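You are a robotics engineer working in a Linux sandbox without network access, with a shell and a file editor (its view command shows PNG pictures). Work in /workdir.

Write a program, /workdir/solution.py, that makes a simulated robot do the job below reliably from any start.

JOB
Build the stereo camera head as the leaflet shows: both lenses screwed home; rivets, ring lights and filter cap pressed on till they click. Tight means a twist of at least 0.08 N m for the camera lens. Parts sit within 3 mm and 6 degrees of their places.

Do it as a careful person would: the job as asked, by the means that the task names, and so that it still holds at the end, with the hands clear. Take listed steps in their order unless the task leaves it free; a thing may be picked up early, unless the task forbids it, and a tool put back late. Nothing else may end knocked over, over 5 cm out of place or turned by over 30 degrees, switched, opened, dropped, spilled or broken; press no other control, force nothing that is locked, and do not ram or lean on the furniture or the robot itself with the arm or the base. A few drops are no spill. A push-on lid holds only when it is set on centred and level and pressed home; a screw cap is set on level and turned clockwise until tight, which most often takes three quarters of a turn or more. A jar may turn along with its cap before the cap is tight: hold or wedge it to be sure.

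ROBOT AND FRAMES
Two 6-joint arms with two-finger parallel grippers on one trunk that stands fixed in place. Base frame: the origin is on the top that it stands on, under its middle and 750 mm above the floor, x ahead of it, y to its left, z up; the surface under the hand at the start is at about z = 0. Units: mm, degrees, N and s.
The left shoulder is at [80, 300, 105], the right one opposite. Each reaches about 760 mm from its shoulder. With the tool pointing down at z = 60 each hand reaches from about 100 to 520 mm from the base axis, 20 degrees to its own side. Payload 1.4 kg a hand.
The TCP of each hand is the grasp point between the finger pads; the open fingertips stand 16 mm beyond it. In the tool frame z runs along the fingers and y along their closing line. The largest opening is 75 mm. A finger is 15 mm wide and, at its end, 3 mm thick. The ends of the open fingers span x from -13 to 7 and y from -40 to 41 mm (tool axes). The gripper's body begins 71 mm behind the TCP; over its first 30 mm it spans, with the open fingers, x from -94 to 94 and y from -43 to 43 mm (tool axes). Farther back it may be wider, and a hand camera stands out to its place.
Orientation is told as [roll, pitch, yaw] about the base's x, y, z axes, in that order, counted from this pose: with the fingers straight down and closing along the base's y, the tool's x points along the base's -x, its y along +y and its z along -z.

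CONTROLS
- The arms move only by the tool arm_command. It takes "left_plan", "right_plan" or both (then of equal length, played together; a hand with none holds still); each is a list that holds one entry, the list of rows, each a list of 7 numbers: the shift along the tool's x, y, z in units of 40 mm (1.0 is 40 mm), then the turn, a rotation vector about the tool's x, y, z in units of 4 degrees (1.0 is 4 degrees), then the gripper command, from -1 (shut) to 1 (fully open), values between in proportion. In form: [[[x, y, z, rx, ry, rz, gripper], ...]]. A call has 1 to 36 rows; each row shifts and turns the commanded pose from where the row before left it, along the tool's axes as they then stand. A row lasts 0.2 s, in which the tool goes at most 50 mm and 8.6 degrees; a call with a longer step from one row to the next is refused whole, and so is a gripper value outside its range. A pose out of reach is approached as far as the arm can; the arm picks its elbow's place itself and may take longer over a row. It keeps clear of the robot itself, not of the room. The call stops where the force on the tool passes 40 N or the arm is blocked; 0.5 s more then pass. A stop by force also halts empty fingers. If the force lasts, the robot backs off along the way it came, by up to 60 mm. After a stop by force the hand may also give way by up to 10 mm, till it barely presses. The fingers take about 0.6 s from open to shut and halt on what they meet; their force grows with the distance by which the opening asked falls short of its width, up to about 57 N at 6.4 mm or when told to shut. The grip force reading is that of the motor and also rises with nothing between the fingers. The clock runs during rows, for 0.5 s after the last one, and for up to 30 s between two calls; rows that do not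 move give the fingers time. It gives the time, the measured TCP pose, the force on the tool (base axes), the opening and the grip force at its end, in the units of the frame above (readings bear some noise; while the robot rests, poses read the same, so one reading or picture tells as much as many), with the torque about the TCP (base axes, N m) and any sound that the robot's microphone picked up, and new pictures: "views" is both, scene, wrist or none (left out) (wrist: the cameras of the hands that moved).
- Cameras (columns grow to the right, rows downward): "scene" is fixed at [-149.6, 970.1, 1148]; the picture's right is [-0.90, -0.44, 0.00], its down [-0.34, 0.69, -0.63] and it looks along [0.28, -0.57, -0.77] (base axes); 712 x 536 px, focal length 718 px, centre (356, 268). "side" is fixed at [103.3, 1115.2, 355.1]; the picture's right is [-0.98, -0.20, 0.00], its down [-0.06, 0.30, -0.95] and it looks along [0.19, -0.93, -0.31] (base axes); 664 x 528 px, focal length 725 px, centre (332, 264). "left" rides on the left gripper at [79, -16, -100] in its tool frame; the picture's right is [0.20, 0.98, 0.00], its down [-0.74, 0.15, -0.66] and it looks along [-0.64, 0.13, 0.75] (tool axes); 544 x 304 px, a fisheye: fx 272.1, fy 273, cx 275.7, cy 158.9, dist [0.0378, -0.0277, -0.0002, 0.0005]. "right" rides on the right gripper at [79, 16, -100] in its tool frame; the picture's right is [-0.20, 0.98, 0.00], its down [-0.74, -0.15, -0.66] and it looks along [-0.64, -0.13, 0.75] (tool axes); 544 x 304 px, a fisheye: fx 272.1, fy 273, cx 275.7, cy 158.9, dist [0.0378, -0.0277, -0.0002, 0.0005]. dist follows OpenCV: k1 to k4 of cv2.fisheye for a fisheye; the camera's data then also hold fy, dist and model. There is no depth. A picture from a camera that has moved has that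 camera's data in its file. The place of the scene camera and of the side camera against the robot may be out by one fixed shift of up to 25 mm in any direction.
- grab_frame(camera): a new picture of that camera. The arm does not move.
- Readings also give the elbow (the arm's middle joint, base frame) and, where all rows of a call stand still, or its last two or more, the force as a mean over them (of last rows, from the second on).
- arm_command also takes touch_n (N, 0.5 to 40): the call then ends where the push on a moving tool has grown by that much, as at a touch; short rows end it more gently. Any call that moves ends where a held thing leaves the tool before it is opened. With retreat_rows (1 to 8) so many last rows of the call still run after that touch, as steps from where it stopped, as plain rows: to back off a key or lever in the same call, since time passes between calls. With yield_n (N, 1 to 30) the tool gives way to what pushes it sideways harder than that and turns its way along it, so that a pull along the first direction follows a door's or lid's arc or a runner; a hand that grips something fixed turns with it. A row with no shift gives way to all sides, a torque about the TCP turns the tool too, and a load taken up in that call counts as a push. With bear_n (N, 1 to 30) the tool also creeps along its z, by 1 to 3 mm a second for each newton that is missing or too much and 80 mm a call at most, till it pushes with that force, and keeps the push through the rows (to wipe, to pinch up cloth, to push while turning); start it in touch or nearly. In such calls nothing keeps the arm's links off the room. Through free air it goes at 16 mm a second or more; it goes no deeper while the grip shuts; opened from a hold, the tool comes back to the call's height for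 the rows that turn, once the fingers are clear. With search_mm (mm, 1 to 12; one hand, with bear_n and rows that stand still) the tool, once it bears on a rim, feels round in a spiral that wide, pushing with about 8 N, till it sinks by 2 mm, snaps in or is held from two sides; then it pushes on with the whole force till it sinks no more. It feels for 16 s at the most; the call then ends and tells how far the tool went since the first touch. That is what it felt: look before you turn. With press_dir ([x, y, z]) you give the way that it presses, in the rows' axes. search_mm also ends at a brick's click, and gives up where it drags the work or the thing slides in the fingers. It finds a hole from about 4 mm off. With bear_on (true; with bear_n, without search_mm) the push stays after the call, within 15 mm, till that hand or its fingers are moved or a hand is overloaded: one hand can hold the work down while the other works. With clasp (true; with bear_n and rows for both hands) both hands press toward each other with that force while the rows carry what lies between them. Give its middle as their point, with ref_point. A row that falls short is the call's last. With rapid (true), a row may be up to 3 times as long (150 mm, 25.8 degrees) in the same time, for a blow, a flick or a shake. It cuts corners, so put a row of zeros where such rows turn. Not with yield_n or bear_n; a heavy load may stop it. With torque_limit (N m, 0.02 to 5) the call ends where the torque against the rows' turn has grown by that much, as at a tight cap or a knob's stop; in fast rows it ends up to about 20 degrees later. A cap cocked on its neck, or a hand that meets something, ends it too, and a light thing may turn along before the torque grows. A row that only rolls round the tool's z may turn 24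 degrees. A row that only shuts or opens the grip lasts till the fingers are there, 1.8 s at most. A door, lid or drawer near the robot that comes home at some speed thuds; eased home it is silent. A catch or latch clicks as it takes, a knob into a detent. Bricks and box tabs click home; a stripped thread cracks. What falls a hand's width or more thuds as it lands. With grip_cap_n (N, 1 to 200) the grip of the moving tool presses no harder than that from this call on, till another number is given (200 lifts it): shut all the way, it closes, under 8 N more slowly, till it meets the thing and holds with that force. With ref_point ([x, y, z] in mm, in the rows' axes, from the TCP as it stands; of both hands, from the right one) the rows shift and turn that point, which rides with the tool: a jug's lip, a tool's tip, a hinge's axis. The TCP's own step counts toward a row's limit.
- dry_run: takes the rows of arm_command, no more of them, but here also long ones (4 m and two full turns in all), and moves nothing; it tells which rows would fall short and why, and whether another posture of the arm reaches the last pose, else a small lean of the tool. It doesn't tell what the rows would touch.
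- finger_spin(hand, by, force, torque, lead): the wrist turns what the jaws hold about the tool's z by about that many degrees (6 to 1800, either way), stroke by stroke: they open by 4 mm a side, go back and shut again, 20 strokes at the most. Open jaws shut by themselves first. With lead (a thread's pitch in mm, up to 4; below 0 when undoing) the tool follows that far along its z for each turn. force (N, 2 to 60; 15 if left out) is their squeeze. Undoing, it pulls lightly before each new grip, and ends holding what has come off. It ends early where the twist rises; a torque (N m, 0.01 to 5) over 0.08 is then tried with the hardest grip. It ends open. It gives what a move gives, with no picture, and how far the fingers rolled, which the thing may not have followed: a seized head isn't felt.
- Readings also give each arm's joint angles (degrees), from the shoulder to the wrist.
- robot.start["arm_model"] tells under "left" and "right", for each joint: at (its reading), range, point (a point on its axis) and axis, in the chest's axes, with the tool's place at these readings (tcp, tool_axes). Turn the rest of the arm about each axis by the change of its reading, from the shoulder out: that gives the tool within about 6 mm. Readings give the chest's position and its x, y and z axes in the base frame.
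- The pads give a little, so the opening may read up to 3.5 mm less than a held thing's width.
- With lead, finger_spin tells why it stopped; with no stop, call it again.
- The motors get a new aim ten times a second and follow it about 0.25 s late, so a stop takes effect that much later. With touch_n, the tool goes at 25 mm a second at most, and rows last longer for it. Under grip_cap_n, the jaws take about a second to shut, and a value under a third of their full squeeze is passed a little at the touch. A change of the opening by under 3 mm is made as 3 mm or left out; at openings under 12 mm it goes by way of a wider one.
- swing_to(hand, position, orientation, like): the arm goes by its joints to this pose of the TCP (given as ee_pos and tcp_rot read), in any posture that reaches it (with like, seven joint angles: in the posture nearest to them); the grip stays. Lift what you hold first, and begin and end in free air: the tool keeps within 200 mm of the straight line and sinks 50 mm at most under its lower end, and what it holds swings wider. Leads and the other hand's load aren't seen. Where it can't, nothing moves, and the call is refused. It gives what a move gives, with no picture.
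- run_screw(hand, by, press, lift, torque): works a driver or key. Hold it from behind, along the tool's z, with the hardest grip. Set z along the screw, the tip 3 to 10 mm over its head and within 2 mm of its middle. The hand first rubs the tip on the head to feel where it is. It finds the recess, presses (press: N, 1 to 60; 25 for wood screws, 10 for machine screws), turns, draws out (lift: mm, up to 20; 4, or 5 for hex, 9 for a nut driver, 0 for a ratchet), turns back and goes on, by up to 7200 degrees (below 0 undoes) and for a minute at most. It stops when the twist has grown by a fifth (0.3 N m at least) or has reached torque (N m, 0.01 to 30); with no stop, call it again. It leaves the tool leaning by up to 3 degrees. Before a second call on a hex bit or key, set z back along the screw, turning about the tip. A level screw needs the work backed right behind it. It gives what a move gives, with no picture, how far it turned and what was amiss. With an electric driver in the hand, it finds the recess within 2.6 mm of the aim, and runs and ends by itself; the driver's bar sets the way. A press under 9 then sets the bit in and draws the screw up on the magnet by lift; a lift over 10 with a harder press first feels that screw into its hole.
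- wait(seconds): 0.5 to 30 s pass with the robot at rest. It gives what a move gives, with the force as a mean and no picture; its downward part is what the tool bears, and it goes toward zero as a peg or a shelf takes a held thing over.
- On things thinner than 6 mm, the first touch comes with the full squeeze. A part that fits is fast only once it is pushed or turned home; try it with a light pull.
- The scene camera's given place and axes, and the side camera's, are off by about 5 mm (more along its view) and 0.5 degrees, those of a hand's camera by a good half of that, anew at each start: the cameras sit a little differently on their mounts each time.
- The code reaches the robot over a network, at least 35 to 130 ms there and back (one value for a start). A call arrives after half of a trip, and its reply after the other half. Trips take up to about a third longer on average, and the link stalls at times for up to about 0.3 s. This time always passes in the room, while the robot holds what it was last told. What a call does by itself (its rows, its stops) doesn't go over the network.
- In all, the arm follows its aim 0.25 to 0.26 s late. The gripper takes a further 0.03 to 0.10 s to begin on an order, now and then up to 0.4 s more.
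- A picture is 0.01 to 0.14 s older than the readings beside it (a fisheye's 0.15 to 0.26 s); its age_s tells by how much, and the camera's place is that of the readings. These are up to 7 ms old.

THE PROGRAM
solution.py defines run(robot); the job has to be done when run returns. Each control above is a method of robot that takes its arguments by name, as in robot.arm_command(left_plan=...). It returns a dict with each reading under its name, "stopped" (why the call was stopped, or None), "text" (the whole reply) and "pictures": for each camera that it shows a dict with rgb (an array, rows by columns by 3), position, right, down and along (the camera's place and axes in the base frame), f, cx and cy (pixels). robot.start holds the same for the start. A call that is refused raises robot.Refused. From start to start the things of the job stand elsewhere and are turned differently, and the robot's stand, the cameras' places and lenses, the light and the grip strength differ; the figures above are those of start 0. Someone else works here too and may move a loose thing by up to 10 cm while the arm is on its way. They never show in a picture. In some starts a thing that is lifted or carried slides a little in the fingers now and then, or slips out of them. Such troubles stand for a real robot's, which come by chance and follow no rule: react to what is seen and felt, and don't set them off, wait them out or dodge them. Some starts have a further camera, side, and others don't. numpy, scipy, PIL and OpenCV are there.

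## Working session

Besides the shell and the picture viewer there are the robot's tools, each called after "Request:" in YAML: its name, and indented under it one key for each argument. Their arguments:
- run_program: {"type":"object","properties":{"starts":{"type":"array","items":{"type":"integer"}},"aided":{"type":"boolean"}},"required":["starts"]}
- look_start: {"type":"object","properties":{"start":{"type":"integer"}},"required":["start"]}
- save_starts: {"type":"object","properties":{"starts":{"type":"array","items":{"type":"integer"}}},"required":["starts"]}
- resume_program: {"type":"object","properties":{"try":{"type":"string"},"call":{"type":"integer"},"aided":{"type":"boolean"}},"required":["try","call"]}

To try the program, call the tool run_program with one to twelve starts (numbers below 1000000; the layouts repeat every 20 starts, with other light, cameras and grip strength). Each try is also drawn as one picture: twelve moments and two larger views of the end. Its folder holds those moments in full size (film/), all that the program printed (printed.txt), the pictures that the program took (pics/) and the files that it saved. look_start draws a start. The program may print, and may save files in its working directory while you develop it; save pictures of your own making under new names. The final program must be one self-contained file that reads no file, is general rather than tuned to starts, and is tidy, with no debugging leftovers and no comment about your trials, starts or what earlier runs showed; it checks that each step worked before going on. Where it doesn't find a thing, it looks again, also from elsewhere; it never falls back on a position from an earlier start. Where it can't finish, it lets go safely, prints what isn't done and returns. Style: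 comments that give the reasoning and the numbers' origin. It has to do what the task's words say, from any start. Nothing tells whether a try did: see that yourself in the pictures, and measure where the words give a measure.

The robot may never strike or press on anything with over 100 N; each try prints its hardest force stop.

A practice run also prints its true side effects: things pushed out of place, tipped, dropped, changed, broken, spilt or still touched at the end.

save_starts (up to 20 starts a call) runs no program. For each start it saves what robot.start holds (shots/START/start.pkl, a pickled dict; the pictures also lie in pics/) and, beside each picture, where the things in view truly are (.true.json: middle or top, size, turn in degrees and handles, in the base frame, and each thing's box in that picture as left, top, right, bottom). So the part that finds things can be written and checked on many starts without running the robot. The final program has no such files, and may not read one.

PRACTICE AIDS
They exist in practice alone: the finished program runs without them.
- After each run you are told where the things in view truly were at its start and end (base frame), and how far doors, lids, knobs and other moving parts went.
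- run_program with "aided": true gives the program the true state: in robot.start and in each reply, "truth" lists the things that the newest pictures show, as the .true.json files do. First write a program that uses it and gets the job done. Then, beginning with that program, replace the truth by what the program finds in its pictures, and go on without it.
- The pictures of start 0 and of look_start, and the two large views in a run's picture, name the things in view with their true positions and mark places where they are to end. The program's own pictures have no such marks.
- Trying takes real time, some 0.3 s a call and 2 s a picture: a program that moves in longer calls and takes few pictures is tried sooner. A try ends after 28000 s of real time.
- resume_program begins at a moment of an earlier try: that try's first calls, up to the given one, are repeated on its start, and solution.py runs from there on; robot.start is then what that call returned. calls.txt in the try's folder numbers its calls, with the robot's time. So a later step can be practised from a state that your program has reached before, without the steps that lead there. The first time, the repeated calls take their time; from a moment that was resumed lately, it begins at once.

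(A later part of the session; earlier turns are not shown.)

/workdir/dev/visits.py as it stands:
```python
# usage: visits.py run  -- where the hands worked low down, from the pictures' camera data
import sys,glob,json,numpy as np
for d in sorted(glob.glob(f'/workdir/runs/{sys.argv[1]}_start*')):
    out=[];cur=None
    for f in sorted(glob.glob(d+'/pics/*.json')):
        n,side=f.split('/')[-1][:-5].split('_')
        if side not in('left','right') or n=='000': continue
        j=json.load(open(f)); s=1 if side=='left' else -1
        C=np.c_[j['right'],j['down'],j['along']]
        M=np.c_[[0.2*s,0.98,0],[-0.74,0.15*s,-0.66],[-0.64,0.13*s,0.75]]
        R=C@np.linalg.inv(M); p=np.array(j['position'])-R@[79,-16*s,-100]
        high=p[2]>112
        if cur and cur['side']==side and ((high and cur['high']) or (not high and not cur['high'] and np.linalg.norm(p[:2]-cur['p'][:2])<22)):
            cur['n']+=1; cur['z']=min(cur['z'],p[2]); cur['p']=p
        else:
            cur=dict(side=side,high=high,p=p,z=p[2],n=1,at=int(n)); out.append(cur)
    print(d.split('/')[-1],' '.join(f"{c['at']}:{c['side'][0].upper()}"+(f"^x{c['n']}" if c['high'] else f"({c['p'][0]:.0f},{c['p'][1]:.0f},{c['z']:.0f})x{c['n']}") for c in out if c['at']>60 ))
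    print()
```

Request:
run_program:
  starts: [80,82,84,87,88,91,92,93,95,97,98,114]

```text
start 80: the program ran to its end; ended at 1279 s after 736 calls; force stops 0; side effects: none; picture: runs/032_start80/film.png
truly, at the start (base frame, mm): camera housing middle [296.0, 160.0, 21.0], turned 28.0 degrees; dot projector middle [246.0, 643.0, 25.0], turned -94.0 degrees; face plate middle [398.0, 579.0, 28.0], turned 74.0 degrees; sensor board middle [306.0, 616.0, 18.0], turned -94.0 degrees; lens mount middle [242.0, 579.0, 17.0], turned -94.0 degrees; sensor board middle [301.0, 526.0, 18.0], turned -94.0 degrees; lens mount middle [238.0, 513.0, 17.0], turned -94.0 degrees; push rivet middle [270.0, -108.0, 21.0], turned -91.0 degrees; push rivet middle [269.0, -158.0, 21.0], turned -91.0 degrees; push rivet middle [269.0, -208.0, 21.0], turned -91.0 degrees; push rivet middle [268.0, -258.0, 21.0], turned -91.0 degrees; camera lens middle [352.0, -124.0, 22.0], turned -91.0 degrees; camera lens middle [351.0, -190.0, 22.0], turned -91.0 degrees; ring light middle [418.0, -137.0, 10.0], turned -91.0 degrees; ring light middle [417.0, -233.0, 10.0], turned -91.0 degrees; filter cap middle [350.0, -252.0, 12.0], turned -91.0 degrees
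truly, at the end (base frame, mm): camera housing middle [182.0, -33.0, 21.0], turned 59.0 degrees; dot projector middle [182.0, -33.0, 39.0], turned 149.0 degrees; face plate middle [182.0, -32.0, 52.0], turned -121.0 degrees; sensor board middle [156.0, -75.0, 28.0], turned -123.0 degrees; lens mount middle [156.0, -75.0, 42.0], turned -123.0 degrees; sensor board middle [208.0, 10.0, 28.0], turned -121.0 degrees; lens mount middle [208.0, 10.0, 42.0], turned -122.0 degrees; push rivet middle [107.0, -93.0, 44.0], turned -47.0 degrees; push rivet middle [257.0, 28.0, 44.0], turned -74.0 degrees; push rivet middle [163.0, -127.0, 44.0], turned -47.0 degrees; push rivet middle [201.0, 62.0, 44.0], turned -47.0 degrees; camera lens middle [208.0, 10.0, 65.0], turned -107.0 degrees; camera lens middle [156.0, -75.0, 65.0], turned -110.0 degrees; ring light middle [156.0, -75.0, 52.0], turned -108.0 degrees; ring light middle [208.0, 11.0, 52.0], turned -108.0 degrees; filter cap middle [182.0, -33.0, 54.0], turned -18.0 degrees
The camera head is built.

start 82: the program ran to its end; ended at 1282 s after 757 calls; force stops 0; side effects: none; picture: runs/032_start82/film.png
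truly, at the start (base frame, mm): camera housing middle [212.0, 142.0, 21.0], turned -136.0 degrees; dot projector middle [245.0, 558.0, 25.0], turned -90.0 degrees; face plate middle [416.0, 570.0, 25.0], turned -92.0 degrees; sensor board middle [307.0, 535.0, 18.0], turned -90.0 degrees; lens mount middle [245.0, 494.0, 17.0], turned -90.0 degrees; sensor board middle [307.0, 445.0, 18.0], turned -90.0 degrees; lens mount middle [245.0, 428.0, 17.0], turned -90.0 degrees; push rivet middle [271.0, -146.0, 21.0], turned -90.0 degrees; push rivet middle [271.0, -196.0, 21.0], turned -90.0 degrees; push rivet middle [270.0, -246.0, 21.0], turned -90.0 degrees; push rivet middle [270.0, -296.0, 21.0], turned -90.0 degrees; camera lens middle [353.0, -161.0, 22.0], turned -90.0 degrees; camera lens middle [352.0, -227.0, 22.0], turned -90.0 degrees; ring light middle [419.0, -173.0, 10.0], turned -90.0 degrees; ring light middle [418.0, -269.0, 10.0], turned -90.0 degrees; filter cap middle [352.0, -289.0, 12.0], turned -90.0 degrees
truly, at the end (base frame, mm): camera housing middle [218.0, -44.0, 21.0], turned -150.0 degrees; dot projector middle [218.0, -43.0, 39.0], turned 120.0 degrees; face plate middle [219.0, -43.0, 52.0], turned 30.0 degrees; sensor board middle [175.0, -69.0, 28.0], turned -151.0 degrees; lens mount middle [175.0, -68.0, 42.0], turned -152.0 degrees; sensor board middle [262.0, -18.0, 28.0], turned -149.0 degrees; lens mount middle [262.0, -19.0, 42.0], turned -150.0 degrees; push rivet middle [123.0, -60.0, 44.0], turned -60.0 degrees; push rivet middle [313.0, -27.0, 44.0], turned -62.0 degrees; push rivet middle [156.0, -117.0, 44.0], turned -47.0 degrees; push rivet middle [280.0, 30.0, 44.0], turned -32.0 degrees; camera lens middle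 [175.0, -68.0, 65.0], turned -107.0 degrees; camera lens middle [262.0, -19.0, 65.0], turned -120.0 degrees; ring light middle [175.0, -68.0, 52.0], turned -108.0 degrees; ring light middle [262.0, -19.0, 52.0], turned -32.0 degrees; filter cap middle [218.0, -43.0, 54.0], turned -48.0 degrees
The camera head is built.

start 84: the program ran to its end; ended at 921 s after 536 calls; force stops 0; side effects: none; picture: runs/032_start84/film.png
truly, at the start (base frame, mm): camera housing middle [261.0, 246.0, 21.0], turned 173.0 degrees; dot projector middle [235.0, 589.0, 25.0], turned -87.0 degrees; face plate middle [390.0, 528.0, 28.0], turned -87.0 degrees; sensor board middle [298.0, 569.0, 18.0], turned -87.0 degrees; lens mount middle [238.0, 525.0, 17.0], turned -87.0 degrees; sensor board middle [302.0, 479.0, 18.0], turned -87.0 degrees; lens mount middle [241.0, 460.0, 17.0], turned -87.0 degrees; push rivet middle [261.0, -116.0, 21.0], turned -90.0 degrees; push rivet middle [261.0, -166.0, 21.0], turned -90.0 degrees; push rivet middle [262.0, -216.0, 21.0], turned -90.0 degrees; push rivet middle [262.0, -266.0, 21.0], turned -90.0 degrees; camera lens middle [343.0, -131.0, 22.0], turned -90.0 degrees; camera lens middle [343.0, -197.0, 22.0], turned -90.0 degrees; ring light middle [409.0, -142.0, 10.0], turned -90.0 degrees; ring light middle [410.0, -238.0, 10.0], turned -90.0 degrees; filter cap middle [344.0, -259.0, 12.0], turned -90.0 degrees
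truly, at the end (base frame, mm): camera housing middle [188.0, 11.0, 21.0], turned 173.0 degrees; dot projector middle [188.0, 11.0, 39.0], turned 83.0 degrees; face plate middle [188.0, 11.0, 52.0], turned 173.0 degrees; sensor board middle [238.0, 5.0, 28.0], turned 173.0 degrees; lens mount middle [238.0, 4.0, 42.0], turned 173.0 degrees; sensor board middle [138.0, 18.0, 28.0], turned 173.0 degrees; lens mount middle [139.0, 17.0, 42.0], turned 173.0 degrees; push rivet middle [282.0, 32.0, 44.0], turned -146.0 degrees; push rivet middle [312.0, -105.0, 12.0], turned -40.0 degrees; push rivet middle [262.0, -216.0, 21.0], turned -90.0 degrees; push rivet middle [262.0, -266.0, 21.0], turned -90.0 degrees; camera lens middle [343.0, -131.0, 22.0], turned -90.0 degrees; camera lens middle [343.0, -197.0, 22.0], turned -90.0 degrees; ring light middle [409.0, -142.0, 10.0], turned -90.0 degrees; ring light middle [410.0, -238.0, 10.0], turned -90.0 degrees; filter cap middle [344.0, -259.0, 12.0], turned -90.0 degrees
Giving up: the housing isn't where it was
Not done: rivet, rivet, rivet, lens, lens, filter cap, ring light, ring light

start 87: the program ran to its end; ended at 1275 s after 740 calls; force stops 0; side effects: none; picture: runs/032_start87/film.png
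truly, at the start (base frame, mm): camera housing middle [223.0, 98.0, 21.0], turned 91.0 degrees; dot projector middle [234.0, 572.0, 25.0], turned -90.0 degrees; face plate middle [310.0, 406.0, 24.0], turned 89.0 degrees; sensor board middle [296.0, 549.0, 18.0], turned -90.0 degrees; lens mount middle [234.0, 508.0, 17.0], turned -90.0 degrees; sensor board middle [295.0, 459.0, 19.0], turned -90.0 degrees; lens mount middle [233.0, 442.0, 17.0], turned -90.0 degrees; push rivet middle [265.0, -155.0, 21.0], turned -90.0 degrees; push rivet middle [265.0, -205.0, 21.0], turned -90.0 degrees; push rivet middle [265.0, -255.0, 21.0], turned -90.0 degrees; push rivet middle [265.0, -305.0, 21.0], turned -90.0 degrees; camera lens middle [347.0, -170.0, 22.0], turned -90.0 degrees; camera lens middle [347.0, -236.0, 22.0], turned -90.0 degrees; ring light middle [413.0, -182.0, 10.0], turned -90.0 degrees; ring light middle [413.0, -278.0, 10.0], turned -90.0 degrees; filter cap middle [347.0, -298.0, 12.0], turned -90.0 degrees
truly, at the end (base frame, mm): camera housing middle [176.0, -25.0, 21.0], turned 76.0 degrees; dot projector middle [175.0, -26.0, 39.0], turned 76.0 degrees; face plate middle [175.0, -25.0, 52.0], turned -104.0 degrees; sensor board middle [187.0, 23.0, 28.0], turned -105.0 degrees; lens mount middle [188.0, 23.0, 42.0], turned -106.0 degrees; sensor board middle [164.0, -74.0, 28.0], turned -106.0 degrees; lens mount middle [164.0, -74.0, 42.0], turned -106.0 degrees; push rivet middle [166.0, 70.0, 44.0], turned -55.0 degrees; push rivet middle [185.0, -121.0, 44.0], turned -57.0 degrees; push rivet middle [229.0, 55.0, 44.0], turned -59.0 degrees; push rivet middle [122.0, -105.0, 44.0], turned -14.0 degrees; camera lens middle [188.0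, 23.0, 65.0], turned -79.0 degrees; camera lens middle [164.0, -74.0, 65.0], turned -31.0 degrees; ring light middle [188.0, 24.0, 52.0], turned -104.0 degrees; ring light middle [163.0, -74.0, 52.0], turned -29.0 degrees; filter cap middle [175.0, -26.0, 54.0], turned -14.0 degrees
The camera head is built.

start 88: the program ran to its end; ended at 1428 s after 794 calls; force stops 0; side effects: none; picture: runs/032_start88/film.png
truly, at the start (base frame, mm): camera housing middle [262.0, 87.0, 21.0], turned 179.0 degrees; dot projector middle [242.0, 430.0, 25.0], turned -87.0 degrees; face plate middle [375.0, 466.0, 24.0], turned 58.0 degrees; sensor board middle [305.0, 410.0, 19.0], turned -87.0 degrees; lens mount middle [245.0, 366.0, 17.0], turned -87.0 degrees; sensor board middle [309.0, 320.0, 18.0], turned -87.0 degrees; lens mount middle [248.0, 300.0, 17.0], turned -87.0 degrees; push rivet middle [265.0, -248.0, 21.0], turned -86.0 degrees; push rivet middle [269.0, -298.0, 21.0], turned -86.0 degrees; push rivet middle [272.0, -348.0, 21.0], turned -86.0 degrees; push rivet middle [275.0, -398.0, 21.0], turned -86.0 degrees; camera lens middle [348.0, -258.0, 22.0], turned -86.0 degrees; camera lens middle [352.0, -324.0, 22.0], turned -86.0 degrees; ring light middle [415.0, -266.0, 10.0], turned -86.0 degrees; ring light middle [421.0, -361.0, 10.0], turned -86.0 degrees; filter cap middle [356.0, -386.0, 12.0], turned -86.0 degrees
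truly, at the end (base frame, mm): camera housing middle [210.0, -57.0, 21.0], turned -151.0 degrees; dot projector middle [210.0, -57.0, 39.0], turned -150.0 degrees; face plate middle [210.0, -56.0, 52.0], turned -150.0 degrees; sensor board middle [167.0, -81.0, 28.0], turned -152.0 degrees; lens mount middle [254.0, -32.0, 42.0], turned -153.0 degrees; sensor board middle [254.0, -32.0, 28.0], turned -151.0 degrees; lens mount middle [167.0, -81.0, 42.0], turned -152.0 degrees; push rivet middle [273.0, 16.0, 44.0], turned -98.0 degrees; push rivet middle [147.0, -130.0, 44.0], turned -23.0 degrees; push rivet middle [305.0, -41.0, 44.0], turned -24.0 degrees; push rivet middle [115.0, -73.0, 44.0], turned 5.0 degrees; camera lens middle [254.0, -32.0, 65.0], turned -118.0 degrees; camera lens middle [167.0, -81.0, 65.0], turned -27.0 degrees; ring light middle [254.0, -31.0, 52.0], turned -116.0 degrees; ring light middle [167.0, -81.0, 52.0], turned 65.0 degrees; filter cap middle [210.0, -57.0, 54.0], turned 50.0 degrees
The camera head is built.

start 91: the program ran to its end; ended at 1249 s after 713 calls; force stops 0; side effects: none; picture: runs/032_start91/film.png
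truly, at the start (base frame, mm): camera housing middle [278.0, 126.0, 21.0], turned -42.0 degrees; dot projector middle [239.0, 565.0, 25.0], turned -91.0 degrees; face plate middle [344.0, 409.0, 25.0], turned -100.0 degrees; sensor board middle [301.0, 541.0, 18.0], turned -91.0 degrees; lens mount middle [239.0, 501.0, 17.0], turned -91.0 degrees; sensor board middle [300.0, 451.0, 19.0], turned -91.0 degrees; lens mount middle [238.0, 435.0, 17.0], turned -91.0 degrees; push rivet middle [260.0, -140.0, 21.0], turned -87.0 degrees; push rivet middle [262.0, -190.0, 21.0], turned -87.0 degrees; push rivet middle [265.0, -240.0, 21.0], turned -87.0 degrees; push rivet middle [268.0, -290.0, 21.0], turned -87.0 degrees; camera lens middle [343.0, -151.0, 22.0], turned -87.0 degrees; camera lens middle [346.0, -217.0, 22.0], turned -87.0 degrees; ring light middle [409.0, -159.0, 10.0], turned -87.0 degrees; ring light middle [414.0, -255.0, 10.0], turned -87.0 degrees; filter cap middle [349.0, -279.0, 12.0], turned -87.0 degrees
truly, at the end (base frame, mm): camera housing middle [164.0, -17.0, 21.0], turned -102.0 degrees; dot projector middle [164.0, -17.0, 39.0], turned 78.0 degrees; face plate middle [164.0, -17.0, 52.0], turned 78.0 degrees; sensor board middle [154.0, -66.0, 28.0], turned -102.0 degrees; lens mount middle [154.0, -67.0, 42.0], turned -104.0 degrees; sensor board middle [175.0, 32.0, 28.0], turned -104.0 degrees; lens mount middle [175.0, 31.0, 42.0], turned -103.0 degrees; push rivet middle [152.0, 78.0, 44.0], turned -24.0 degrees; push rivet middle [177.0, -113.0, 44.0], turned -53.0 degrees; push rivet middle [216.0, 64.0, 44.0], turned -82.0 degrees; push rivet middle [113.0, -99.0, 44.0], turned -8.0 degrees; camera lens middle [175.0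, 31.0, 65.0], turned -101.0 degrees; camera lens middle [154.0, -67.0, 65.0], turned -101.0 degrees; ring light middle [175.0, 32.0, 52.0], turned -100.0 degrees; ring light middle [154.0, -66.0, 52.0], turned -100.0 degrees; filter cap middle [164.0, -17.0, 54.0], turned -24.0 degrees
The camera head is built.

start 92: the program ran to its end; ended at 1286 s after 742 calls; force stops 0; side effects: none; picture: runs/032_start92/film.png
truly, at the start (base frame, mm): camera housing middle [226.0, 144.0, 21.0], turned 20.0 degrees; dot projector middle [242.0, 591.0, 25.0], turned -89.0 degrees; face plate middle [405.0, 563.0, 27.0], turned -109.0 degrees; sensor board middle [304.0, 568.0, 18.0], turned -89.0 degrees; lens mount middle [243.0, 527.0, 17.0], turned -89.0 degrees; sensor board middle [305.0, 478.0, 18.0], turned -89.0 degrees; lens mount middle [243.0, 461.0, 17.0], turned -89.0 degrees; push rivet middle [271.0, -113.0, 21.0], turned -91.0 degrees; push rivet middle [270.0, -163.0, 21.0], turned -91.0 degrees; push rivet middle [268.0, -213.0, 21.0], turned -91.0 degrees; push rivet middle [267.0, -263.0, 21.0], turned -91.0 degrees; camera lens middle [353.0, -130.0, 22.0], turned -91.0 degrees; camera lens middle [351.0, -196.0, 22.0], turned -91.0 degrees; ring light middle [418.0, -144.0, 10.0], turned -91.0 degrees; ring light middle [416.0, -240.0, 10.0], turned -91.0 degrees; filter cap middle [349.0, -258.0, 12.0], turned -91.0 degrees
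truly, at the end (base frame, mm): camera housing middle [170.0, -23.0, 21.0], turned 80.0 degrees; dot projector middle [170.0, -24.0, 39.0], turned 80.0 degrees; face plate middle [170.0, -23.0, 52.0], turned 80.0 degrees; sensor board middle [178.0, 25.0, 28.0], turned -101.0 degrees; lens mount middle [178.0, 26.0, 42.0], turned -100.0 degrees; sensor board middle [162.0, -72.0, 28.0], turned -101.0 degrees; lens mount middle [161.0, -73.0, 42.0], turned -101.0 degrees; push rivet middle [122.0, -107.0, 44.0], turned -54.0 degrees; push rivet middle [217.0, 60.0, 44.0], turned -38.0 degrees; push rivet middle [187.0, -118.0, 44.0], turned -56.0 degrees; push rivet middle [153.0, 71.0, 44.0], turned -40.0 degrees; camera lens middle [161.0, -73.0, 65.0], turned -102.0 degrees; camera lens middle [178.0, 26.0, 65.0], turned -101.0 degrees; ring light middle [161.0, -72.0, 52.0], turned -101.0 degrees; ring light middle [178.0, 26.0, 52.0], turned -101.0 degrees; filter cap middle [170.0, -24.0, 54.0], turned -26.0 degrees
The camera head is built.

start 93: the program ran to its end; ended at 1404 s after 783 calls; force stops 0; side effects: none; picture: runs/032_start93/film.png
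truly, at the start (base frame, mm): camera housing middle [306.0, 136.0, 21.0], turned 133.0 degrees; dot projector middle [244.0, 588.0, 25.0], turned -89.0 degrees; face plate middle [397.0, 522.0, 28.0], turned -89.0 degrees; sensor board middle [306.0, 566.0, 18.0], turned -89.0 degrees; lens mount middle [245.0, 524.0, 17.0], turned -89.0 degrees; sensor board middle [308.0, 476.0, 18.0], turned -89.0 degrees; lens mount middle [246.0, 458.0, 17.0], turned -89.0 degrees; push rivet middle [266.0, -169.0, 21.0], turned -91.0 degrees; push rivet middle [265.0, -219.0, 21.0], turned -91.0 degrees; push rivet middle [264.0, -269.0, 21.0], turned -91.0 degrees; push rivet middle [264.0, -319.0, 21.0], turned -91.0 degrees; camera lens middle [348.0, -186.0, 22.0], turned -91.0 degrees; camera lens middle [347.0, -252.0, 22.0], turned -91.0 degrees; ring light middle [413.0, -198.0, 10.0], turned -91.0 degrees; ring light middle [412.0, -294.0, 10.0], turned -91.0 degrees; filter cap middle [346.0, -314.0, 12.0], turned -91.0 degrees
truly, at the end (base frame, mm): camera housing middle [176.0, -24.0, 21.0], turned 103.0 degrees; dot projector middle [176.0, -24.0, 39.0], turned 103.0 degrees; face plate middle [176.0, -24.0, 52.0], turned 103.0 degrees; sensor board middle [165.0, 24.0, 28.0], turned -79.0 degrees; lens mount middle [164.0, 25.0, 42.0], turned -78.0 degrees; sensor board middle [187.0, -72.0, 28.0], turned -77.0 degrees; lens mount middle [187.0, -73.0, 42.0], turned -79.0 degrees; push rivet middle [164.0, -120.0, 44.0], turned -61.0 degrees; push rivet middle [188.0, 71.0, 44.0], turned -63.0 degrees; push rivet middle [228.0, -105.0, 44.0], turned -33.0 degrees; push rivet middle [124.0, 57.0, 44.0], turned -3.0 degrees; camera lens middle [187.0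, -73.0, 65.0], turned -95.0 degrees; camera lens middle [164.0, 25.0, 65.0], turned -17.0 degrees; ring light middle [187.0, -73.0, 52.0], turned -108.0 degrees; ring light middle [165.0, 24.0, 52.0], turned -18.0 degrees; filter cap middle [176.0, -24.0, 54.0], turned -33.0 degrees
The camera head is built.

start 95: the program ran to its end; ended at 1248 s after 715 calls; force stops 0; side effects: none; picture: runs/032_start95/film.png
truly, at the start (base frame, mm): camera housing middle [220.0, 179.0, 21.0], turned 100.0 degrees; dot projector middle [235.0, 630.0, 25.0], turned -90.0 degrees; face plate middle [409.0, 544.0, 28.0], turned -79.0 degrees; sensor board middle [297.0, 608.0, 18.0], turned -90.0 degrees; lens mount middle [235.0, 566.0, 17.0], turned -90.0 degrees; sensor board middle [298.0, 518.0, 18.0], turned -90.0 degrees; lens mount middle [236.0, 500.0, 17.0], turned -90.0 degrees; push rivet middle [263.0, -92.0, 21.0], turned -91.0 degrees; push rivet middle [262.0, -142.0, 21.0], turned -91.0 degrees; push rivet middle [261.0, -192.0, 21.0], turned -91.0 degrees; push rivet middle [260.0, -242.0, 21.0], turned -91.0 degrees; camera lens middle [345.0, -108.0, 22.0], turned -91.0 degrees; camera lens middle [344.0, -174.0, 22.0], turned -91.0 degrees; ring light middle [411.0, -122.0, 10.0], turned -91.0 degrees; ring light middle [409.0, -218.0, 10.0], turned -91.0 degrees; filter cap middle [342.0, -236.0, 12.0], turned -91.0 degrees
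truly, at the end (base frame, mm): camera housing middle [171.0, -18.0, 21.0], turned 70.0 degrees; dot projector middle [171.0, -19.0, 39.0], turned 71.0 degrees; face plate middle [171.0, -18.0, 52.0], turned 70.0 degrees; sensor board middle [154.0, -65.0, 28.0], turned -111.0 degrees; lens mount middle [154.0, -65.0, 42.0], turned -111.0 degrees; sensor board middle [188.0, 29.0, 28.0], turned -109.0 degrees; lens mount middle [187.0, 29.0, 42.0], turned -110.0 degrees; push rivet middle [110.0, -92.0, 44.0], turned -52.0 degrees; push rivet middle [232.0, 56.0, 44.0], turned -65.0 degrees; push rivet middle [171.0, -114.0, 44.0], turned -53.0 degrees; push rivet middle [171.0, 78.0, 44.0], turned -52.0 degrees; camera lens middle [154.0, -65.0, 65.0], turned -95.0 degrees; camera lens middle [187.0, 29.0, 65.0], turned -81.0 degrees; ring light middle [154.0, -65.0, 52.0], turned -98.0 degrees; ring light middle [188.0, 29.0, 52.0], turned -98.0 degrees; filter cap middle [171.0, -19.0, 54.0], turned -22.0 degrees
The camera head is built.

start 97: the program ran to its end; ended at 1293 s after 753 calls; force stops 0; side effects: none; picture: runs/032_start97/film.png
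truly, at the start (base frame, mm): camera housing middle [227.0, 214.0, 21.0], turned 67.0 degrees; dot projector middle [244.0, 594.0, 25.0], turned -92.0 degrees; face plate middle [343.0, 605.0, 26.0], turned 79.0 degrees; sensor board middle [305.0, 570.0, 19.0], turned -92.0 degrees; lens mount middle [242.0, 530.0, 17.0], turned -92.0 degrees; sensor board middle [303.0, 480.0, 18.0], turned -92.0 degrees; lens mount middle [240.0, 464.0, 17.0], turned -92.0 degrees; push rivet middle [262.0, -101.0, 21.0], turned -86.0 degrees; push rivet middle [265.0, -151.0, 21.0], turned -86.0 degrees; push rivet middle [269.0, -200.0, 21.0], turned -86.0 degrees; push rivet middle [273.0, -250.0, 21.0], turned -86.0 degrees; camera lens middle [345.0, -109.0, 22.0], turned -86.0 degrees; camera lens middle [350.0, -175.0, 22.0], turned -86.0 degrees; ring light middle [411.0, -116.0, 10.0], turned -86.0 degrees; ring light middle [419.0, -212.0, 10.0], turned -86.0 degrees; filter cap middle [354.0, -237.0, 12.0], turned -86.0 degrees
truly, at the end (base frame, mm): camera housing middle [174.0, -21.0, 21.0], turned 67.0 degrees; dot projector middle [174.0, -20.0, 39.0], turned 68.0 degrees; face plate middle [173.0, -20.0, 52.0], turned -113.0 degrees; lens mount middle [193.0, 26.0, 42.0], turned -114.0 degrees; sensor board middle [193.0, 26.0, 28.0], turned -114.0 degrees; lens mount middle [154.0, -67.0, 42.0], turned -115.0 degrees; push rivet middle [178.0, 76.0, 44.0], turned -106.0 degrees; push rivet middle [169.0, -117.0, 44.0], turned -61.0 degrees; push rivet middle [238.0, 51.0, 44.0], turned -106.0 degrees; push rivet middle [109.0, -92.0, 44.0], turned -31.0 degrees; camera lens middle [193.0, 26.0, 65.0], turned -94.0 degrees; camera lens middle [154.0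, -67.0, 65.0], turned -93.0 degrees; ring light middle [154.0, -66.0, 52.0], turned -88.0 degrees; ring light middle [193.0, 26.0, 52.0], turned -91.0 degrees; filter cap middle [174.0, -20.0, 54.0], turned -91.0 degrees; sensor tray middle [332.0, 524.0, 9.0], turned -92.0 degrees
The camera head is built.

start 98: the program ran to its end; ended at 1260 s after 721 calls; force stops 0; side effects: none; picture: runs/032_start98/film.png
truly, at the start (base frame, mm): camera housing middle [234.0, 87.0, 21.0], turned 89.0 degrees; dot projector middle [242.0, 525.0, 25.0], turned -89.0 degrees; face plate middle [354.0, 382.0, 27.0], turned -76.0 degrees; sensor board middle [304.0, 503.0, 18.0], turned -89.0 degrees; lens mount middle [242.0, 461.0, 17.0], turned -89.0 degrees; sensor board middle [305.0, 413.0, 19.0], turned -89.0 degrees; lens mount middle [243.0, 395.0, 17.0], turned -89.0 degrees; push rivet middle [264.0, -221.0, 21.0], turned -86.0 degrees; push rivet middle [268.0, -270.0, 21.0], turned -86.0 degrees; push rivet middle [272.0, -320.0, 21.0], turned -86.0 degrees; push rivet middle [275.0, -370.0, 21.0], turned -86.0 degrees; camera lens middle [347.0, -229.0, 22.0], turned -86.0 degrees; camera lens middle [352.0, -295.0, 22.0], turned -86.0 degrees; ring light middle [414.0, -236.0, 10.0], turned -86.0 degrees; ring light middle [421.0, -332.0, 10.0], turned -86.0 degrees; filter cap middle [357.0, -357.0, 12.0], turned -86.0 degrees
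truly, at the end (base frame, mm): camera housing middle [183.0, -28.0, 21.0], turned 74.0 degrees; dot projector middle [182.0, -28.0, 39.0], turned 74.0 degrees; face plate middle [183.0, -27.0, 52.0], turned 74.0 degrees; sensor board middle [196.0, 20.0, 28.0], turned -106.0 degrees; lens mount middle [196.0, 20.0, 42.0], turned -107.0 degrees; sensor board middle [169.0, -76.0, 28.0], turned -106.0 degrees; lens mount middle [169.0, -76.0, 42.0], turned -108.0 degrees; push rivet middle [177.0, 68.0, 44.0], turned -24.0 degrees; push rivet middle [189.0, -124.0, 44.0], turned -22.0 degrees; push rivet middle [239.0, 50.0, 44.0], turned -23.0 degrees; push rivet middle [126.0, -106.0, 44.0], turned 7.0 degrees; camera lens middle [196.0, 20.0, 65.0], turned -12.0 degrees; camera lens middle [169.0, -76.0, 65.0], turned -24.0 degrees; ring light middle [197.0, 21.0, 52.0], turned -101.0 degrees; ring light middle [169.0, -75.0, 52.0], turned -26.0 degrees; filter cap middle [182.0, -28.0, 54.0], turned 64.0 degrees
The camera head is built.

start 114: the program ran to its end; ended at 1193 s after 690 calls; force stops 0; side effects: none; picture: runs/032_start114/film.png
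truly, at the start (base frame, mm): camera housing middle [228.0, 288.0, 21.0], turned -110.0 degrees; dot projector middle [245.0, 658.0, 25.0], turned -90.0 degrees; face plate middle [332.0, 512.0, 27.0], turned -92.0 degrees; sensor board middle [307.0, 635.0, 18.0], turned -90.0 degrees; lens mount middle [245.0, 594.0, 17.0], turned -90.0 degrees; sensor board middle [307.0, 545.0, 19.0], turned -90.0 degrees; lens mount middle [245.0, 528.0, 17.0], turned -90.0 degrees; push rivet middle [267.0, -54.0, 21.0], turned -88.0 degrees; push rivet middle [269.0, -104.0, 21.0], turned -88.0 degrees; push rivet middle [271.0, -154.0, 21.0], turned -88.0 degrees; push rivet middle [273.0, -204.0, 21.0], turned -88.0 degrees; camera lens middle [350.0, -65.0, 22.0], turned -88.0 degrees; camera lens middle [352.0, -131.0, 22.0], turned -88.0 degrees; ring light middle [416.0, -75.0, 10.0], turned -88.0 degrees; ring light middle [420.0, -171.0, 10.0], turned -88.0 degrees; filter cap middle [355.0, -193.0, 12.0], turned -88.0 degrees
truly, at the end (base frame, mm): camera housing middle [206.0, 78.0, 21.0], turned 160.0 degrees; dot projector middle [206.0, 78.0, 39.0], turned 160.0 degrees; face plate middle [206.0, 79.0, 52.0], turned 160.0 degrees; sensor board middle [253.0, 60.0, 28.0], turned 160.0 degrees; lens mount middle [253.0, 61.0, 42.0], turned 160.0 degrees; sensor board middle [160.0, 95.0, 28.0], turned 160.0 degrees; lens mount middle [159.0, 96.0, 42.0], turned 158.0 degrees; push rivet middle [110.0, 79.0, 44.0], turned -48.0 degrees; push rivet middle [303.0, 77.0, 44.0], turned 27.0 degrees; push rivet middle [280.0, 16.0, 44.0], turned -79.0 degrees; push rivet middle [133.0, 140.0, 44.0], turned -122.0 degrees; camera lens middle [253.0, 61.0,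 65.0], turned -79.0 degrees; camera lens middle [159.0, 96.0, 65.0], turned -67.0 degrees; ring light middle [253.0, 61.0, 52.0], turned -50.0 degrees; ring light middle [159.0, 96.0, 52.0], turned -140.0 degrees; filter cap middle [206.0, 78.0, 54.0], turned -141.0 degrees
The camera head is built.
```

View /workdir/runs/032_start84/film.png

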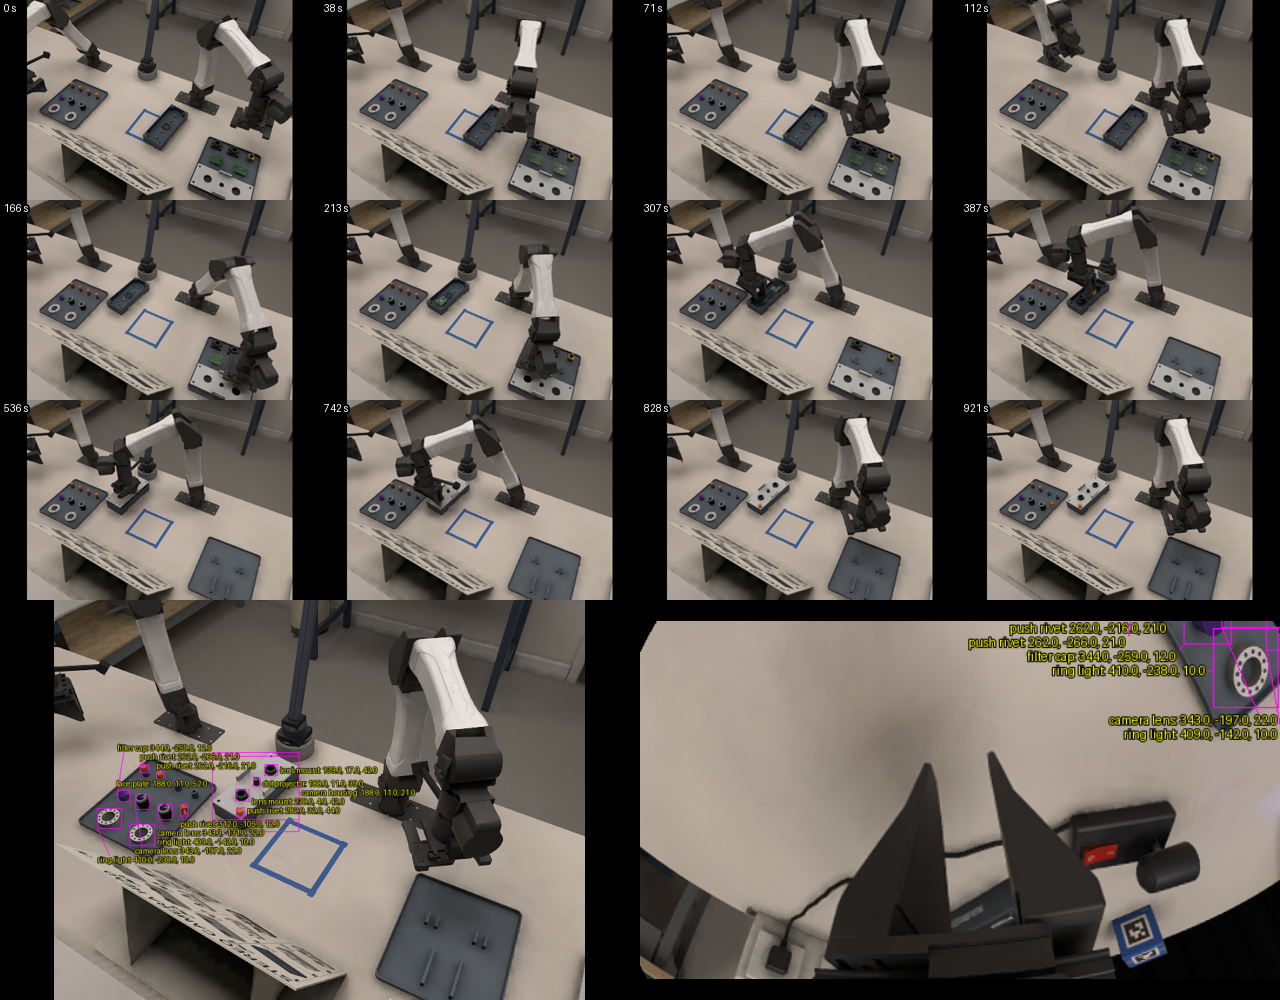

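```bash
cd /workdir; cp solution.py tmp/final_032.py; cp -r src src_032; cat runs/032_start84/printed.txt; python dev/visits.py 032; ls runs/032_start84/pics | tail -60 | tr '\n' ' '; tail -150 runs/032_start84/calls.txt | cut -c1-170
```

```text
Giving up: the housing isn't where it was
Not done: rivet, rivet, rivet, lens, lens, filter cap, ring light, ring light
032_start114 62:R^x11 103:L(234,319,37)x5 117:L(242,190,58)x1 120:L(189,164,56)x1 122:L(194,35,58)x2 133:L(291,517,40)x4 147:L(307,262,47)x2 156:L^x2 162:L(305,634,29)x5 177:L(252,60,45)x4 191:L(307,545,28)x4 204:L(158,94,46)x4 219:L(244,593,26)x4 230:L(252,60,50)x4 245:L(244,528,24)x4 256:L(159,95,49)x4 273:L(244,659,32)x4 283:L(207,77,45)x5 302:L(225,268,23)x4 312:L(210,84,98)x1 314:L(191,44,66)x6 346:R(271,-92,42)x4 358:R(298,95,73)x5 380:R(266,-42,43)x5 394:R(104,99,71)x5 416:R(272,-146,39)x5 431:R(280,28,69)x6 458:R(275,-198,40)x4 468:R(125,154,71)x5 493:R(352,-51,34)x4 503:R(249,80,84)x4 566:R^x1 569:R(354,-120,35)x4 580:R(152,115,86)x5 642:R^x1 646:R(357,-186,23)x4 657:R(203,92,69)x5 675:R(417,-64,25)x4 686:R(249,79,71)x7 717:R(422,-163,25)x4 729:R^x1 733:R(154,110,70)x3

032_start80 62:R^x11 105:L(312,117,36)x4 115:L(251,22,54)x1 118:L(268,38,54)x1 120:L(215,-60,54)x2 131:L(303,529,26)x4 143:L(207,7,46)x6 164:L(308,621,27)x4 176:L(153,-79,49)x4 191:L(241,515,22)x4 203:L(208,6,48)x5 219:L(244,583,24)x5 233:L(154,-78,54)x5 254:L(244,648,35)x4 265:L(183,-37,49)x18 350:L(358,593,44)x5 366:L(169,-33,98)x1 368:L(213,-57,68)x6 394:R(270,-256,40)x4 405:R(198,72,72)x6 441:R(270,-204,42)x5 454:R(161,-114,69)x5 476:R(269,-151,42)x4 487:R(255,37,70)x5 509:R(269,-102,42)x4 519:R(102,-81,70)x7 553:R(353,-117,34)x4 565:R(206,20,84)x4 622:R^x1 625:R(353,-182,33)x4 635:R(154,-63,83)x4 693:R^x1 697:R(350,-250,21)x5 711:R(181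,-22,70)x5 734:R(418,-228,22)x4 744:R^x1 748:R(206,22,70)x3 763:R(420,-129,24)x4 774:R^x1 777:R(154,-64,70)x4

032_start82 62:R^x11 103:L(183,177,37)x5 119:L(199,89,55)x2 123:L(205,-3,57)x2 134:L(312,443,25)x4 145:L(266,-14,46)x5 164:L(311,532,26)x5 178:L(181,-63,46)x6 203:L(248,426,21)x5 217:L(266,-12,49)x6 240:L(249,491,22)x4 252:L(180,-61,50)x6 271:L(249,556,30)x4 283:L(223,-40,46)x5 300:L(376,569,39)x4 313:L(216,-30,99)x1 316:L(241,-71,67)x5 345:R(271,-294,39)x4 356:R(277,36,66)x8 412:R(271,-243,38)x5 427:R(153,-110,65)x6 456:R(271,-192,39)x4 466:R(312,-20,64)x7 504:R(271,-141,40)x4 515:R(121,-53,66)x6 540:R(350,-225,31)x4 552:R(263,-10,78)x6 619:R(351,-158,31)x4 629:R(174,-60,78)x5 695:R(354,-289,19)x4 705:R(219,-36,66)x7 738:R^x1 740:R(216,-37,65)x3 752:R(420,-267,21)x4 763:R^x1 765:R(259,-13,66)x4 785:R(417,-172,22)x4 795:R^x1 800:R(173,-61,66)x4

032_start84 63:R^x11 104:L(262,293,40)x4 116:L(234,184,57)x2 120:L(209,67,53)x2 131:L(307,556,29)x5 147:L(250,23,47)x6 167:L(308,471,28)x5 182:L(157,37,48)x6 206:L(245,513,25)x5 222:L(250,22,50)x6 246:L(246,452,25)x4 257:L(157,39,51)x4 271:L(245,574,31)x4 284:L(203,30,47)x14 349:L(353,514,41)x4 361:L(200,21,98)x1 363:L(205,72,65)x6 396:R(261,-109,40)x4 407:R(323,34,98)x1 414:L^x1 419:R(318,27,58)x6 453:L^x2 459:L(332,29,36)x4 470:L(294,47,70)x9 519:R(262,-158,41)x4 531:R(131,-3,98)x1 537:L^x1 542:R(131,-5,97)x1 549:L^x1 554:R(132,-2,98)x1 560:L^x1 566:R(132,-3,98)x1 572:L^x1 577:R(133,-3,97)x1

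032_start87 64:R^x11 106:L(174,81,39)x4 117:L(150,31,57)x2 122:L(123,-25,58)x2 134:L(265,411,40)x4 148:L(303,194,48)x2 157:L^x1 161:L(295,558,29)x4 172:L(181,14,45)x5 187:L(296,465,28)x4 200:L(155,-87,47)x5 217:L(233,518,25)x4 228:L(182,13,49)x5 248:L(235,450,25)x4 260:L(154,-85,52)x6 282:L(228,587,34)x4 298:L^x2 304:L(319,352,26)x4 316:L(165,-38,45)x6 338:L(220,192,22)x4 348:L(173,-41,99)x1 351:L(127,-25,67)x4 376:R(265,-148,40)x4 388:R(163,80,70)x6 415:R(266,-200,41)x4 426:R(180,-112,66)x5 452:R(266,-251,40)x4 463:R(228,63,69)x8 501:R(266,-304,39)x4 511:R(115,-95,67)x6 537:R(348,-165,33)x4 548:R(183,32,83)x5 615:R(347,-234,32)x4 625:R(161,-72,80)x6 705:R(347,-298,21)x5 720:R(171,-18,69)x5 739:R(412,-177,22)x4 750:R^x1 752:R(186,35,70)x3 767:R(415,-278,23)x4 778:R^x1 782:R(160,-64,69)x4

032_start88 64:R^x11 105:L(266,120,39)x5 121:L(218,40,58)x2 125:L(187,-27,58)x2 136:L(338,495,33)x5 152:L(225,154,46)x2 161:L^x2 167:L(309,320,23)x5 182:L(249,-45,47)x5 202:L(305,413,25)x4 213:L(161,-95,50)x6 237:L(247,368,22)x4 249:L(249,-43,51)x5 268:L(248,299,20)x5 282:L(161,-90,52)x5 301:L(240,434,32)x4 313:L(206,-67,50)x7 346:L(226,156,23)x4 357:L(199,-58,103)x1 359:L(220,-102,105)x1 370:L(223,160,23)x4 381:L(197,-57,103)x1 383:L(221,-100,70)x6 408:R(268,-251,41)x4 418:R(278,10,67)x6 446:R(269,-301,40)x4 456:R(155,-135,68)x6 483:R(271,-348,39)x5 498:R(312,-46,68)x9 539:R(274,-397,40)x4 550:R(127,-77,68)x5 573:R(351,-260,32)x4 583:R(261,-39,80)x9 666:R(354,-325,31)x4 677:R(179,-92,78)x6 748:R(354,-382,20)x4 759:R(217,-63,67)x5 777:R(417,-268,21)x5 792:R^x1 796:R(263,-38,66)x4 815:R(420,-362,20)x6 834:R^x1 838:R(177,-86,68)x4

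032_start91 65:R^x11 106:L(252,88,38)x4 118:L(191,14,56)x1 121:L(180,52,55)x1 123:L(118,-17,55)x2 135:L(299,420,38)x4 148:L(300,202,46)x2 157:L(300,455,27)x4 169:L(174,24,47)x5 185:L(298,546,27)x4 197:L(152,-77,48)x5 212:L(234,443,72)x1 214:L(266,435,22)x3 223:L(175,22,49)x5 242:L(235,506,23)x4 254:L(148,-75,52)x5 273:L(234,575,30)x4 286:L(161,-28,48)x6 307:L(220,201,24)x4 317:L(167,-31,99)x1 319:L(121,-19,69)x4 348:R(259,-140,41)x4 360:R(150,78,74)x6 392:R(263,-191,41)x4 402:R(176,-112,68)x5 431:R(264,-241,40)x4 442:R(215,64,71)x9 485:R(266,-290,40)x4 495:R(113,-99,69)x6 523:R(341,-150,33)x4 534:R(175,33,85)x4 598:R^x1 601:R(344,-216,32)x4 612:R(155,-64,82)x5 678:R(349,-279,20)x5 690:R(165,-16,71)x5 708:R(408,-160,23)x4 718:R^x1 722:R(176,31,72)x4 740:R(412,-256,22)x5 753:R^x1 756:R(154,-65,69)x4

032_start92 63:R^x11 106:L(237,88,41)x5 121:L(202,7,58)x1 124:L(233,40,57)x1 126:L(203,-43,58)x2 137:L(304,576,28)x4 149:L(174,16,46)x5 166:L(306,485,27)x4 179:L(155,-87,48)x5 195:L(241,533,24)x4 206:L(175,13,49)x5 226:L(244,469,22)x5 242:L(158,-87,51)x5 259:L(235,602,30)x6 279:L(164,-40,48)x8 317:L(363,586,39)x4 329:L(153,-38,96)x1 332:L(203,-42,66)x4 355:R(269,-263,41)x4 367:R(151,76,73)x8 405:R(268,-212,39)x6 422:R(185,-113,68)x5 444:R(271,-161,40)x4 456:R(214,66,71)x6 482:R(270,-110,41)x5 495:R(120,-103,68)x6 523:R(352,-192,32)x4 534:R(176,33,84)x5 602:R^x1 605:R(352,-127,34)x4 616:R(161,-65,82)x6 686:R(348,-258,19)x5 699:R(167,-20,69)x6 726:R(415,-238,21)x4 737:R^x1 741:R(177,33,69)x6 770:R(418,-141,22)x4 781:R(161,-65,67)x5

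032_start93 64:R^x11 105:L(273,98,38)x4 116:L(193,36,54)x2 120:L(123,-42,56)x2 131:L(306,574,30)x5 147:L(159,16,50)x5 166:L(308,482,28)x4 177:L(180,-83,51)x6 203:L(245,534,24)x5 218:L(162,14,54)x4 233:L(248,463,24)x4 245:L(182,-84,55)x4 259:L(241,602,32)x5 274:L(165,-35,48)x8 310:L(354,532,43)x5 325:L(154,-36,101)x1 327:L(207,-26,68)x6 366:R(265,-323,40)x4 376:R(120,71,74)x15 452:R(266,-269,40)x5 466:R(231,-95,69)x6 492:R(267,-218,39)x5 505:R(187,83,73)x8 545:R(269,-165,41)x5 558:R(165,-109,69)x5 577:R(349,-252,29)x4 588:R(164,36,92)x4 658:R^x1 662:R(350,-179,34)x4 672:R(190,-66,83)x4 733:R(345,-315,22)x5 746:R(177,-15,71)x6 771:R(414,-294,22)x4 781:R^x1 785:R(164,37,72)x6 814:R(414,-195,25)x4 825:R^x1 828:R(189,-63,70)x3

032_start95 64:R^x11 106:L(180,175,37)x4 116:L(155,76,55)x1 119:L(157,98,53)x1 121:L(132,-0,54)x2 132:L(301,516,26)x5 148:L(190,33,45)x5 165:L(300,606,26)x4 177:L(160,-63,46)x6 197:L(242,499,22)x4 208:L(192,30,48)x5 226:L(240,564,23)x4 237:L(157,-62,51)x6 256:L(239,631,33)x4 268:L(172,-14,46)x5 287:L(372,537,42)x4 299:L(161,-13,100)x1 301:L(210,-24,67)x6 334:R(262,-237,38)x4 346:R(166,87,70)x10 392:R(263,-186,39)x4 403:R(168,-104,65)x5 425:R(262,-134,39)x4 435:R(228,66,68)x5 457:R(262,-84,39)x5 472:R(105,-82,69)x5 493:R(344,-168,31)x4 503:R(185,41,82)x6 572:R(344,-104,28)x6 590:R(152,-57,79)x4 654:R(344,-234,20)x5 666:R(168,-9,68)x6 690:R(409,-214,22)x4 700:R^x1 704:R(183,40,69)x6 730:R^x2 736:R(409,-117,22)x4 747:R(149,-54,67)x6

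032_start97 63:R^x11 105:L(192,213,40)x4 116:L(156,93,58)x2 121:L(123,-22,59)x2 133:L(293,625,38)x5 150:L(306,192,48)x2 160:L^x1 163:L(302,488,28)x4 174:L(191,9,45)x6 196:L(301,580,29)x4 207:L(148,-84,48)x5 225:L(239,540,25)x4 236:L(191,10,50)x5 255:L(237,474,23)x5 269:L(146,-84,52)x5 286:L(233,608,32)x4 300:L(162,-42,73)x1 310:L(164,111,25)x4 321:L(166,-38,48)x5 340:L(225,192,26)x4 352:L(175,-46,102)x1 354:L(130,-27,73)x6 394:R(263,-108,41)x4 406:R(187,66,69)x5 436:R(265,-156,41)x4 447:R(167,-125,67)x4 467:R(269,-203,40)x4 479:R(243,42,68)x6 504:R(273,-251,40)x4 515:R(111,-103,68)x5 536:R(343,-118,31)x4 547:R(198,11,80)x5 616:R(345,-182,30)x5 628:R(160,-79,81)x5 694:R(350,-241,19)x4 704:R(177,-31,68)x6 725:R(416,-216,20)x4 737:R^x1 741:R(196,11,67)x4 760:R^x2 767:R(409,-126,42)x2 773:R^x2 779:R(414,-198,19)x5 791:R^x1 794:R(155,-78,66)x4

032_start98 64:R^x11 106:L(179,60,40)x4 117:L(149,16,59)x2 122:L(122,-39,60)x2 134:L(314,379,44)x4 148:L(308,185,48)x2 157:L(304,515,28)x5 173:L(186,3,49)x5 191:L(306,419,24)x5 205:L(154,-97,51)x4 221:L(242,473,23)x4 231:L(186,2,51)x5 247:L(246,402,23)x4 257:L(154,-96,57)x5 275:L(235,544,33)x5 291:L(165,-48,47)x10 335:L(225,184,25)x4 346:L(173,-52,100)x1 348:L(125,-37,69)x6 378:R(265,-217,39)x4 390:R(171,76,70)x8 428:R(271,-270,39)x4 438:R(184,-114,67)x5 464:R(273,-322,40)x4 475:R(235,57,70)x5 495:R(275,-374,40)x4 505:R(119,-97,68)x5 527:R(348,-230,31)x4 537:R(193,30,83)x5 603:R(354,-296,31)x4 615:R(165,-70,82)x4 678:R(357,-364,23)x5 693:R(178,-17,67)x6 717:R(413,-235,22)x4 727:R^x1 731:R(192,30,71)x3 746:R(422,-335,21)x5 760:R^x1 764:R(164,-66,68)x3

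436_right.json 436_right.png 446_right.json 446_right.png 453_left.json 453_left.png 456_left.json 456_left.png 459_left.json 459_left.png 461_left.json 461_left.png 464_left.json 464_left.png 467_left.json 467_left.png 470_left.json 470_left.png 474_left.json 474_left.png 479_left.json 479_left.png 483_left.json 483_left.png 487_left.json 487_left.png 493_left.json 493_left.png 498_left.json 498_left.png 506_left.json 506_left.png 514_left.json 514_left.png 519_right.json 519_right.png 521_right.json 521_right.png 525_right.json 525_right.png 528_right.json 528_right.png 531_right.json 531_right.png 537_left.json 537_left.png 542_right.json 542_right.png 549_left.json 549_left.png 554_right.json 554_right.png 560_left.json 560_left.png 566_right.json 566_right.png 572_left.json 572_left.png 577_right.json 577_right.png 387 640.2 s grab_frame
388 642.5 s arm_command
389 644.3 s arm_command
390 645.7 s arm_command
391 645.7 s grab_frame
392 647.9 s arm_command
393 649.6 s arm_command
394 651.5 s arm_command
395 653.2 s arm_command
396 655.0 s arm_command
397 656.7 s arm_command
398 658.3 s arm_command
399 659.6 s arm_command
400 661.2 s arm_command
401 661.2 s grab_frame
402 663.1 s arm_command
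403 667.7 s arm_command
404 668.5 s swing_to
405 673.1 s arm_command
406 673.8 s swing_to
407 673.9 s grab_frame
408 676.3 s arm_command
409 677.0 s swing_to
410 677.1 s grab_frame
411 679.7 s arm_command
412 680.4 s swing_to
413 680.5 s grab_frame
414 682.0 s arm_command
415 682.0 s grab_frame
416 685.0 s arm_command
417 687.5 s arm_command
418 687.5 s grab_frame
419 689.2 s arm_command
420 691.0 s arm_command
421 691.0 s grab_frame
422 693.2 s arm_command
423 694.0 s swing_to
424 694.0 s grab_frame
425 696.9 s arm_command
426 699.5 s arm_command
427 702.0 s arm_command
428 702.2 s grab_frame
429 705.2 s arm_command
430 707.8 s arm_command
431 710.3 s arm_command
432 710.4 s grab_frame
433 713.3 s arm_command
434 715.8 s arm_command
435 718.4 s arm_command
436 718.4 s grab_frame
437 720.6 s arm_command
438 721.9 s arm_command
439 724.5 s arm_command
440 724.5 s grab_frame
441 727.4 s arm_command
442 728.4 s arm_command
443 729.2 s swing_to
444 731.7 s arm_command
445 734.3 s arm_command
446 734.4 s grab_frame
447 737.3 s arm_command
448 739.8 s arm_command
449 742.4 s arm_command
450 742.5 s grab_frame
451 744.6 s arm_command
452 746.1 s arm_command
453 747.3 s arm_command
454 748.4 s arm_command
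455 750.2 s arm_command
456 751.7 s arm_command
457 753.2 s arm_command
458 753.3 s grab_frame
459 755.4 s arm_command
460 757.2 s arm_command
461 758.9 s arm_command
462 760.7 s arm_command
463 762.3 s arm_command
464 763.6 s arm_command
465 765.2 s arm_command
466 765.2 s grab_frame
467 772.1 s arm_command
468 772.8 s swing_to
469 777.0 s arm_command
470 777.8 s swing_to
471 777.8 s grab_frame
472 779.6 s arm_command
473 779.7 s grab_frame
474 782.8 s arm_command
475 785.5 s arm_command
476 785.5 s grab_frame
477 787.4 s arm_command
478 789.1 s arm_command
479 789.2 s grab_frame
480 792.5 s arm_command
481 793.3 s swing_to
482 793.3 s grab_frame
483 795.0 s arm_command
484 800.7 s arm_command
485 801.5 s swing_to
486 806.7 s arm_command
487 807.4 s swing_to
488 807.5 s grab_frame
489 813.2 s arm_command
490 814.0 s swing_to
491 819.7 s arm_command
492 820.5 s swing_to
493 820.6 s grab_frame
494 822.2 s arm_command
495 828.0 s arm_command
496 828.7 s swing_to
497 833.9 s arm_command
498 834.7 s swing_to
499 834.7 s grab_frame
500 840.4 s arm_command
501 841.2 s swing_to
502 847.0 s arm_command
503 847.7 s swing_to
504 847.8 s grab_frame
505 849.4 s arm_command
506 855.1 s arm_command
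507 855.9 s swing_to
508 861.1 s arm_command
509 862.0 s swing_to
510 862.0 s grab_frame
511 867.7 s arm_command
512 868.4 s swing_to
513 874.3 s arm_command
514 875.0 s swing_to
515 875.1 s grab_frame
516 876.7 s arm_command
517 882.5 s arm_command
518 883.3 s swing_to
519 888.5 s arm_command
520 889.2 s swing_to
521 889.3 s grab_frame
522 895.0 s arm_command
523 895.7 s swing_to
524 901.5 s arm_command
525 902.3 s swing_to
526 902.3 s grab_frame
527 906.0 s arm_command
528 906.7 s swing_to
529 908.9 s arm_command
530 910.5 s arm_command
531 911.6 s arm_command
532 913.2 s arm_command
533 914.3 s arm_command
534 915.3 s arm_command
535 919.7 s arm_command
536 920.5 s swing_to
```

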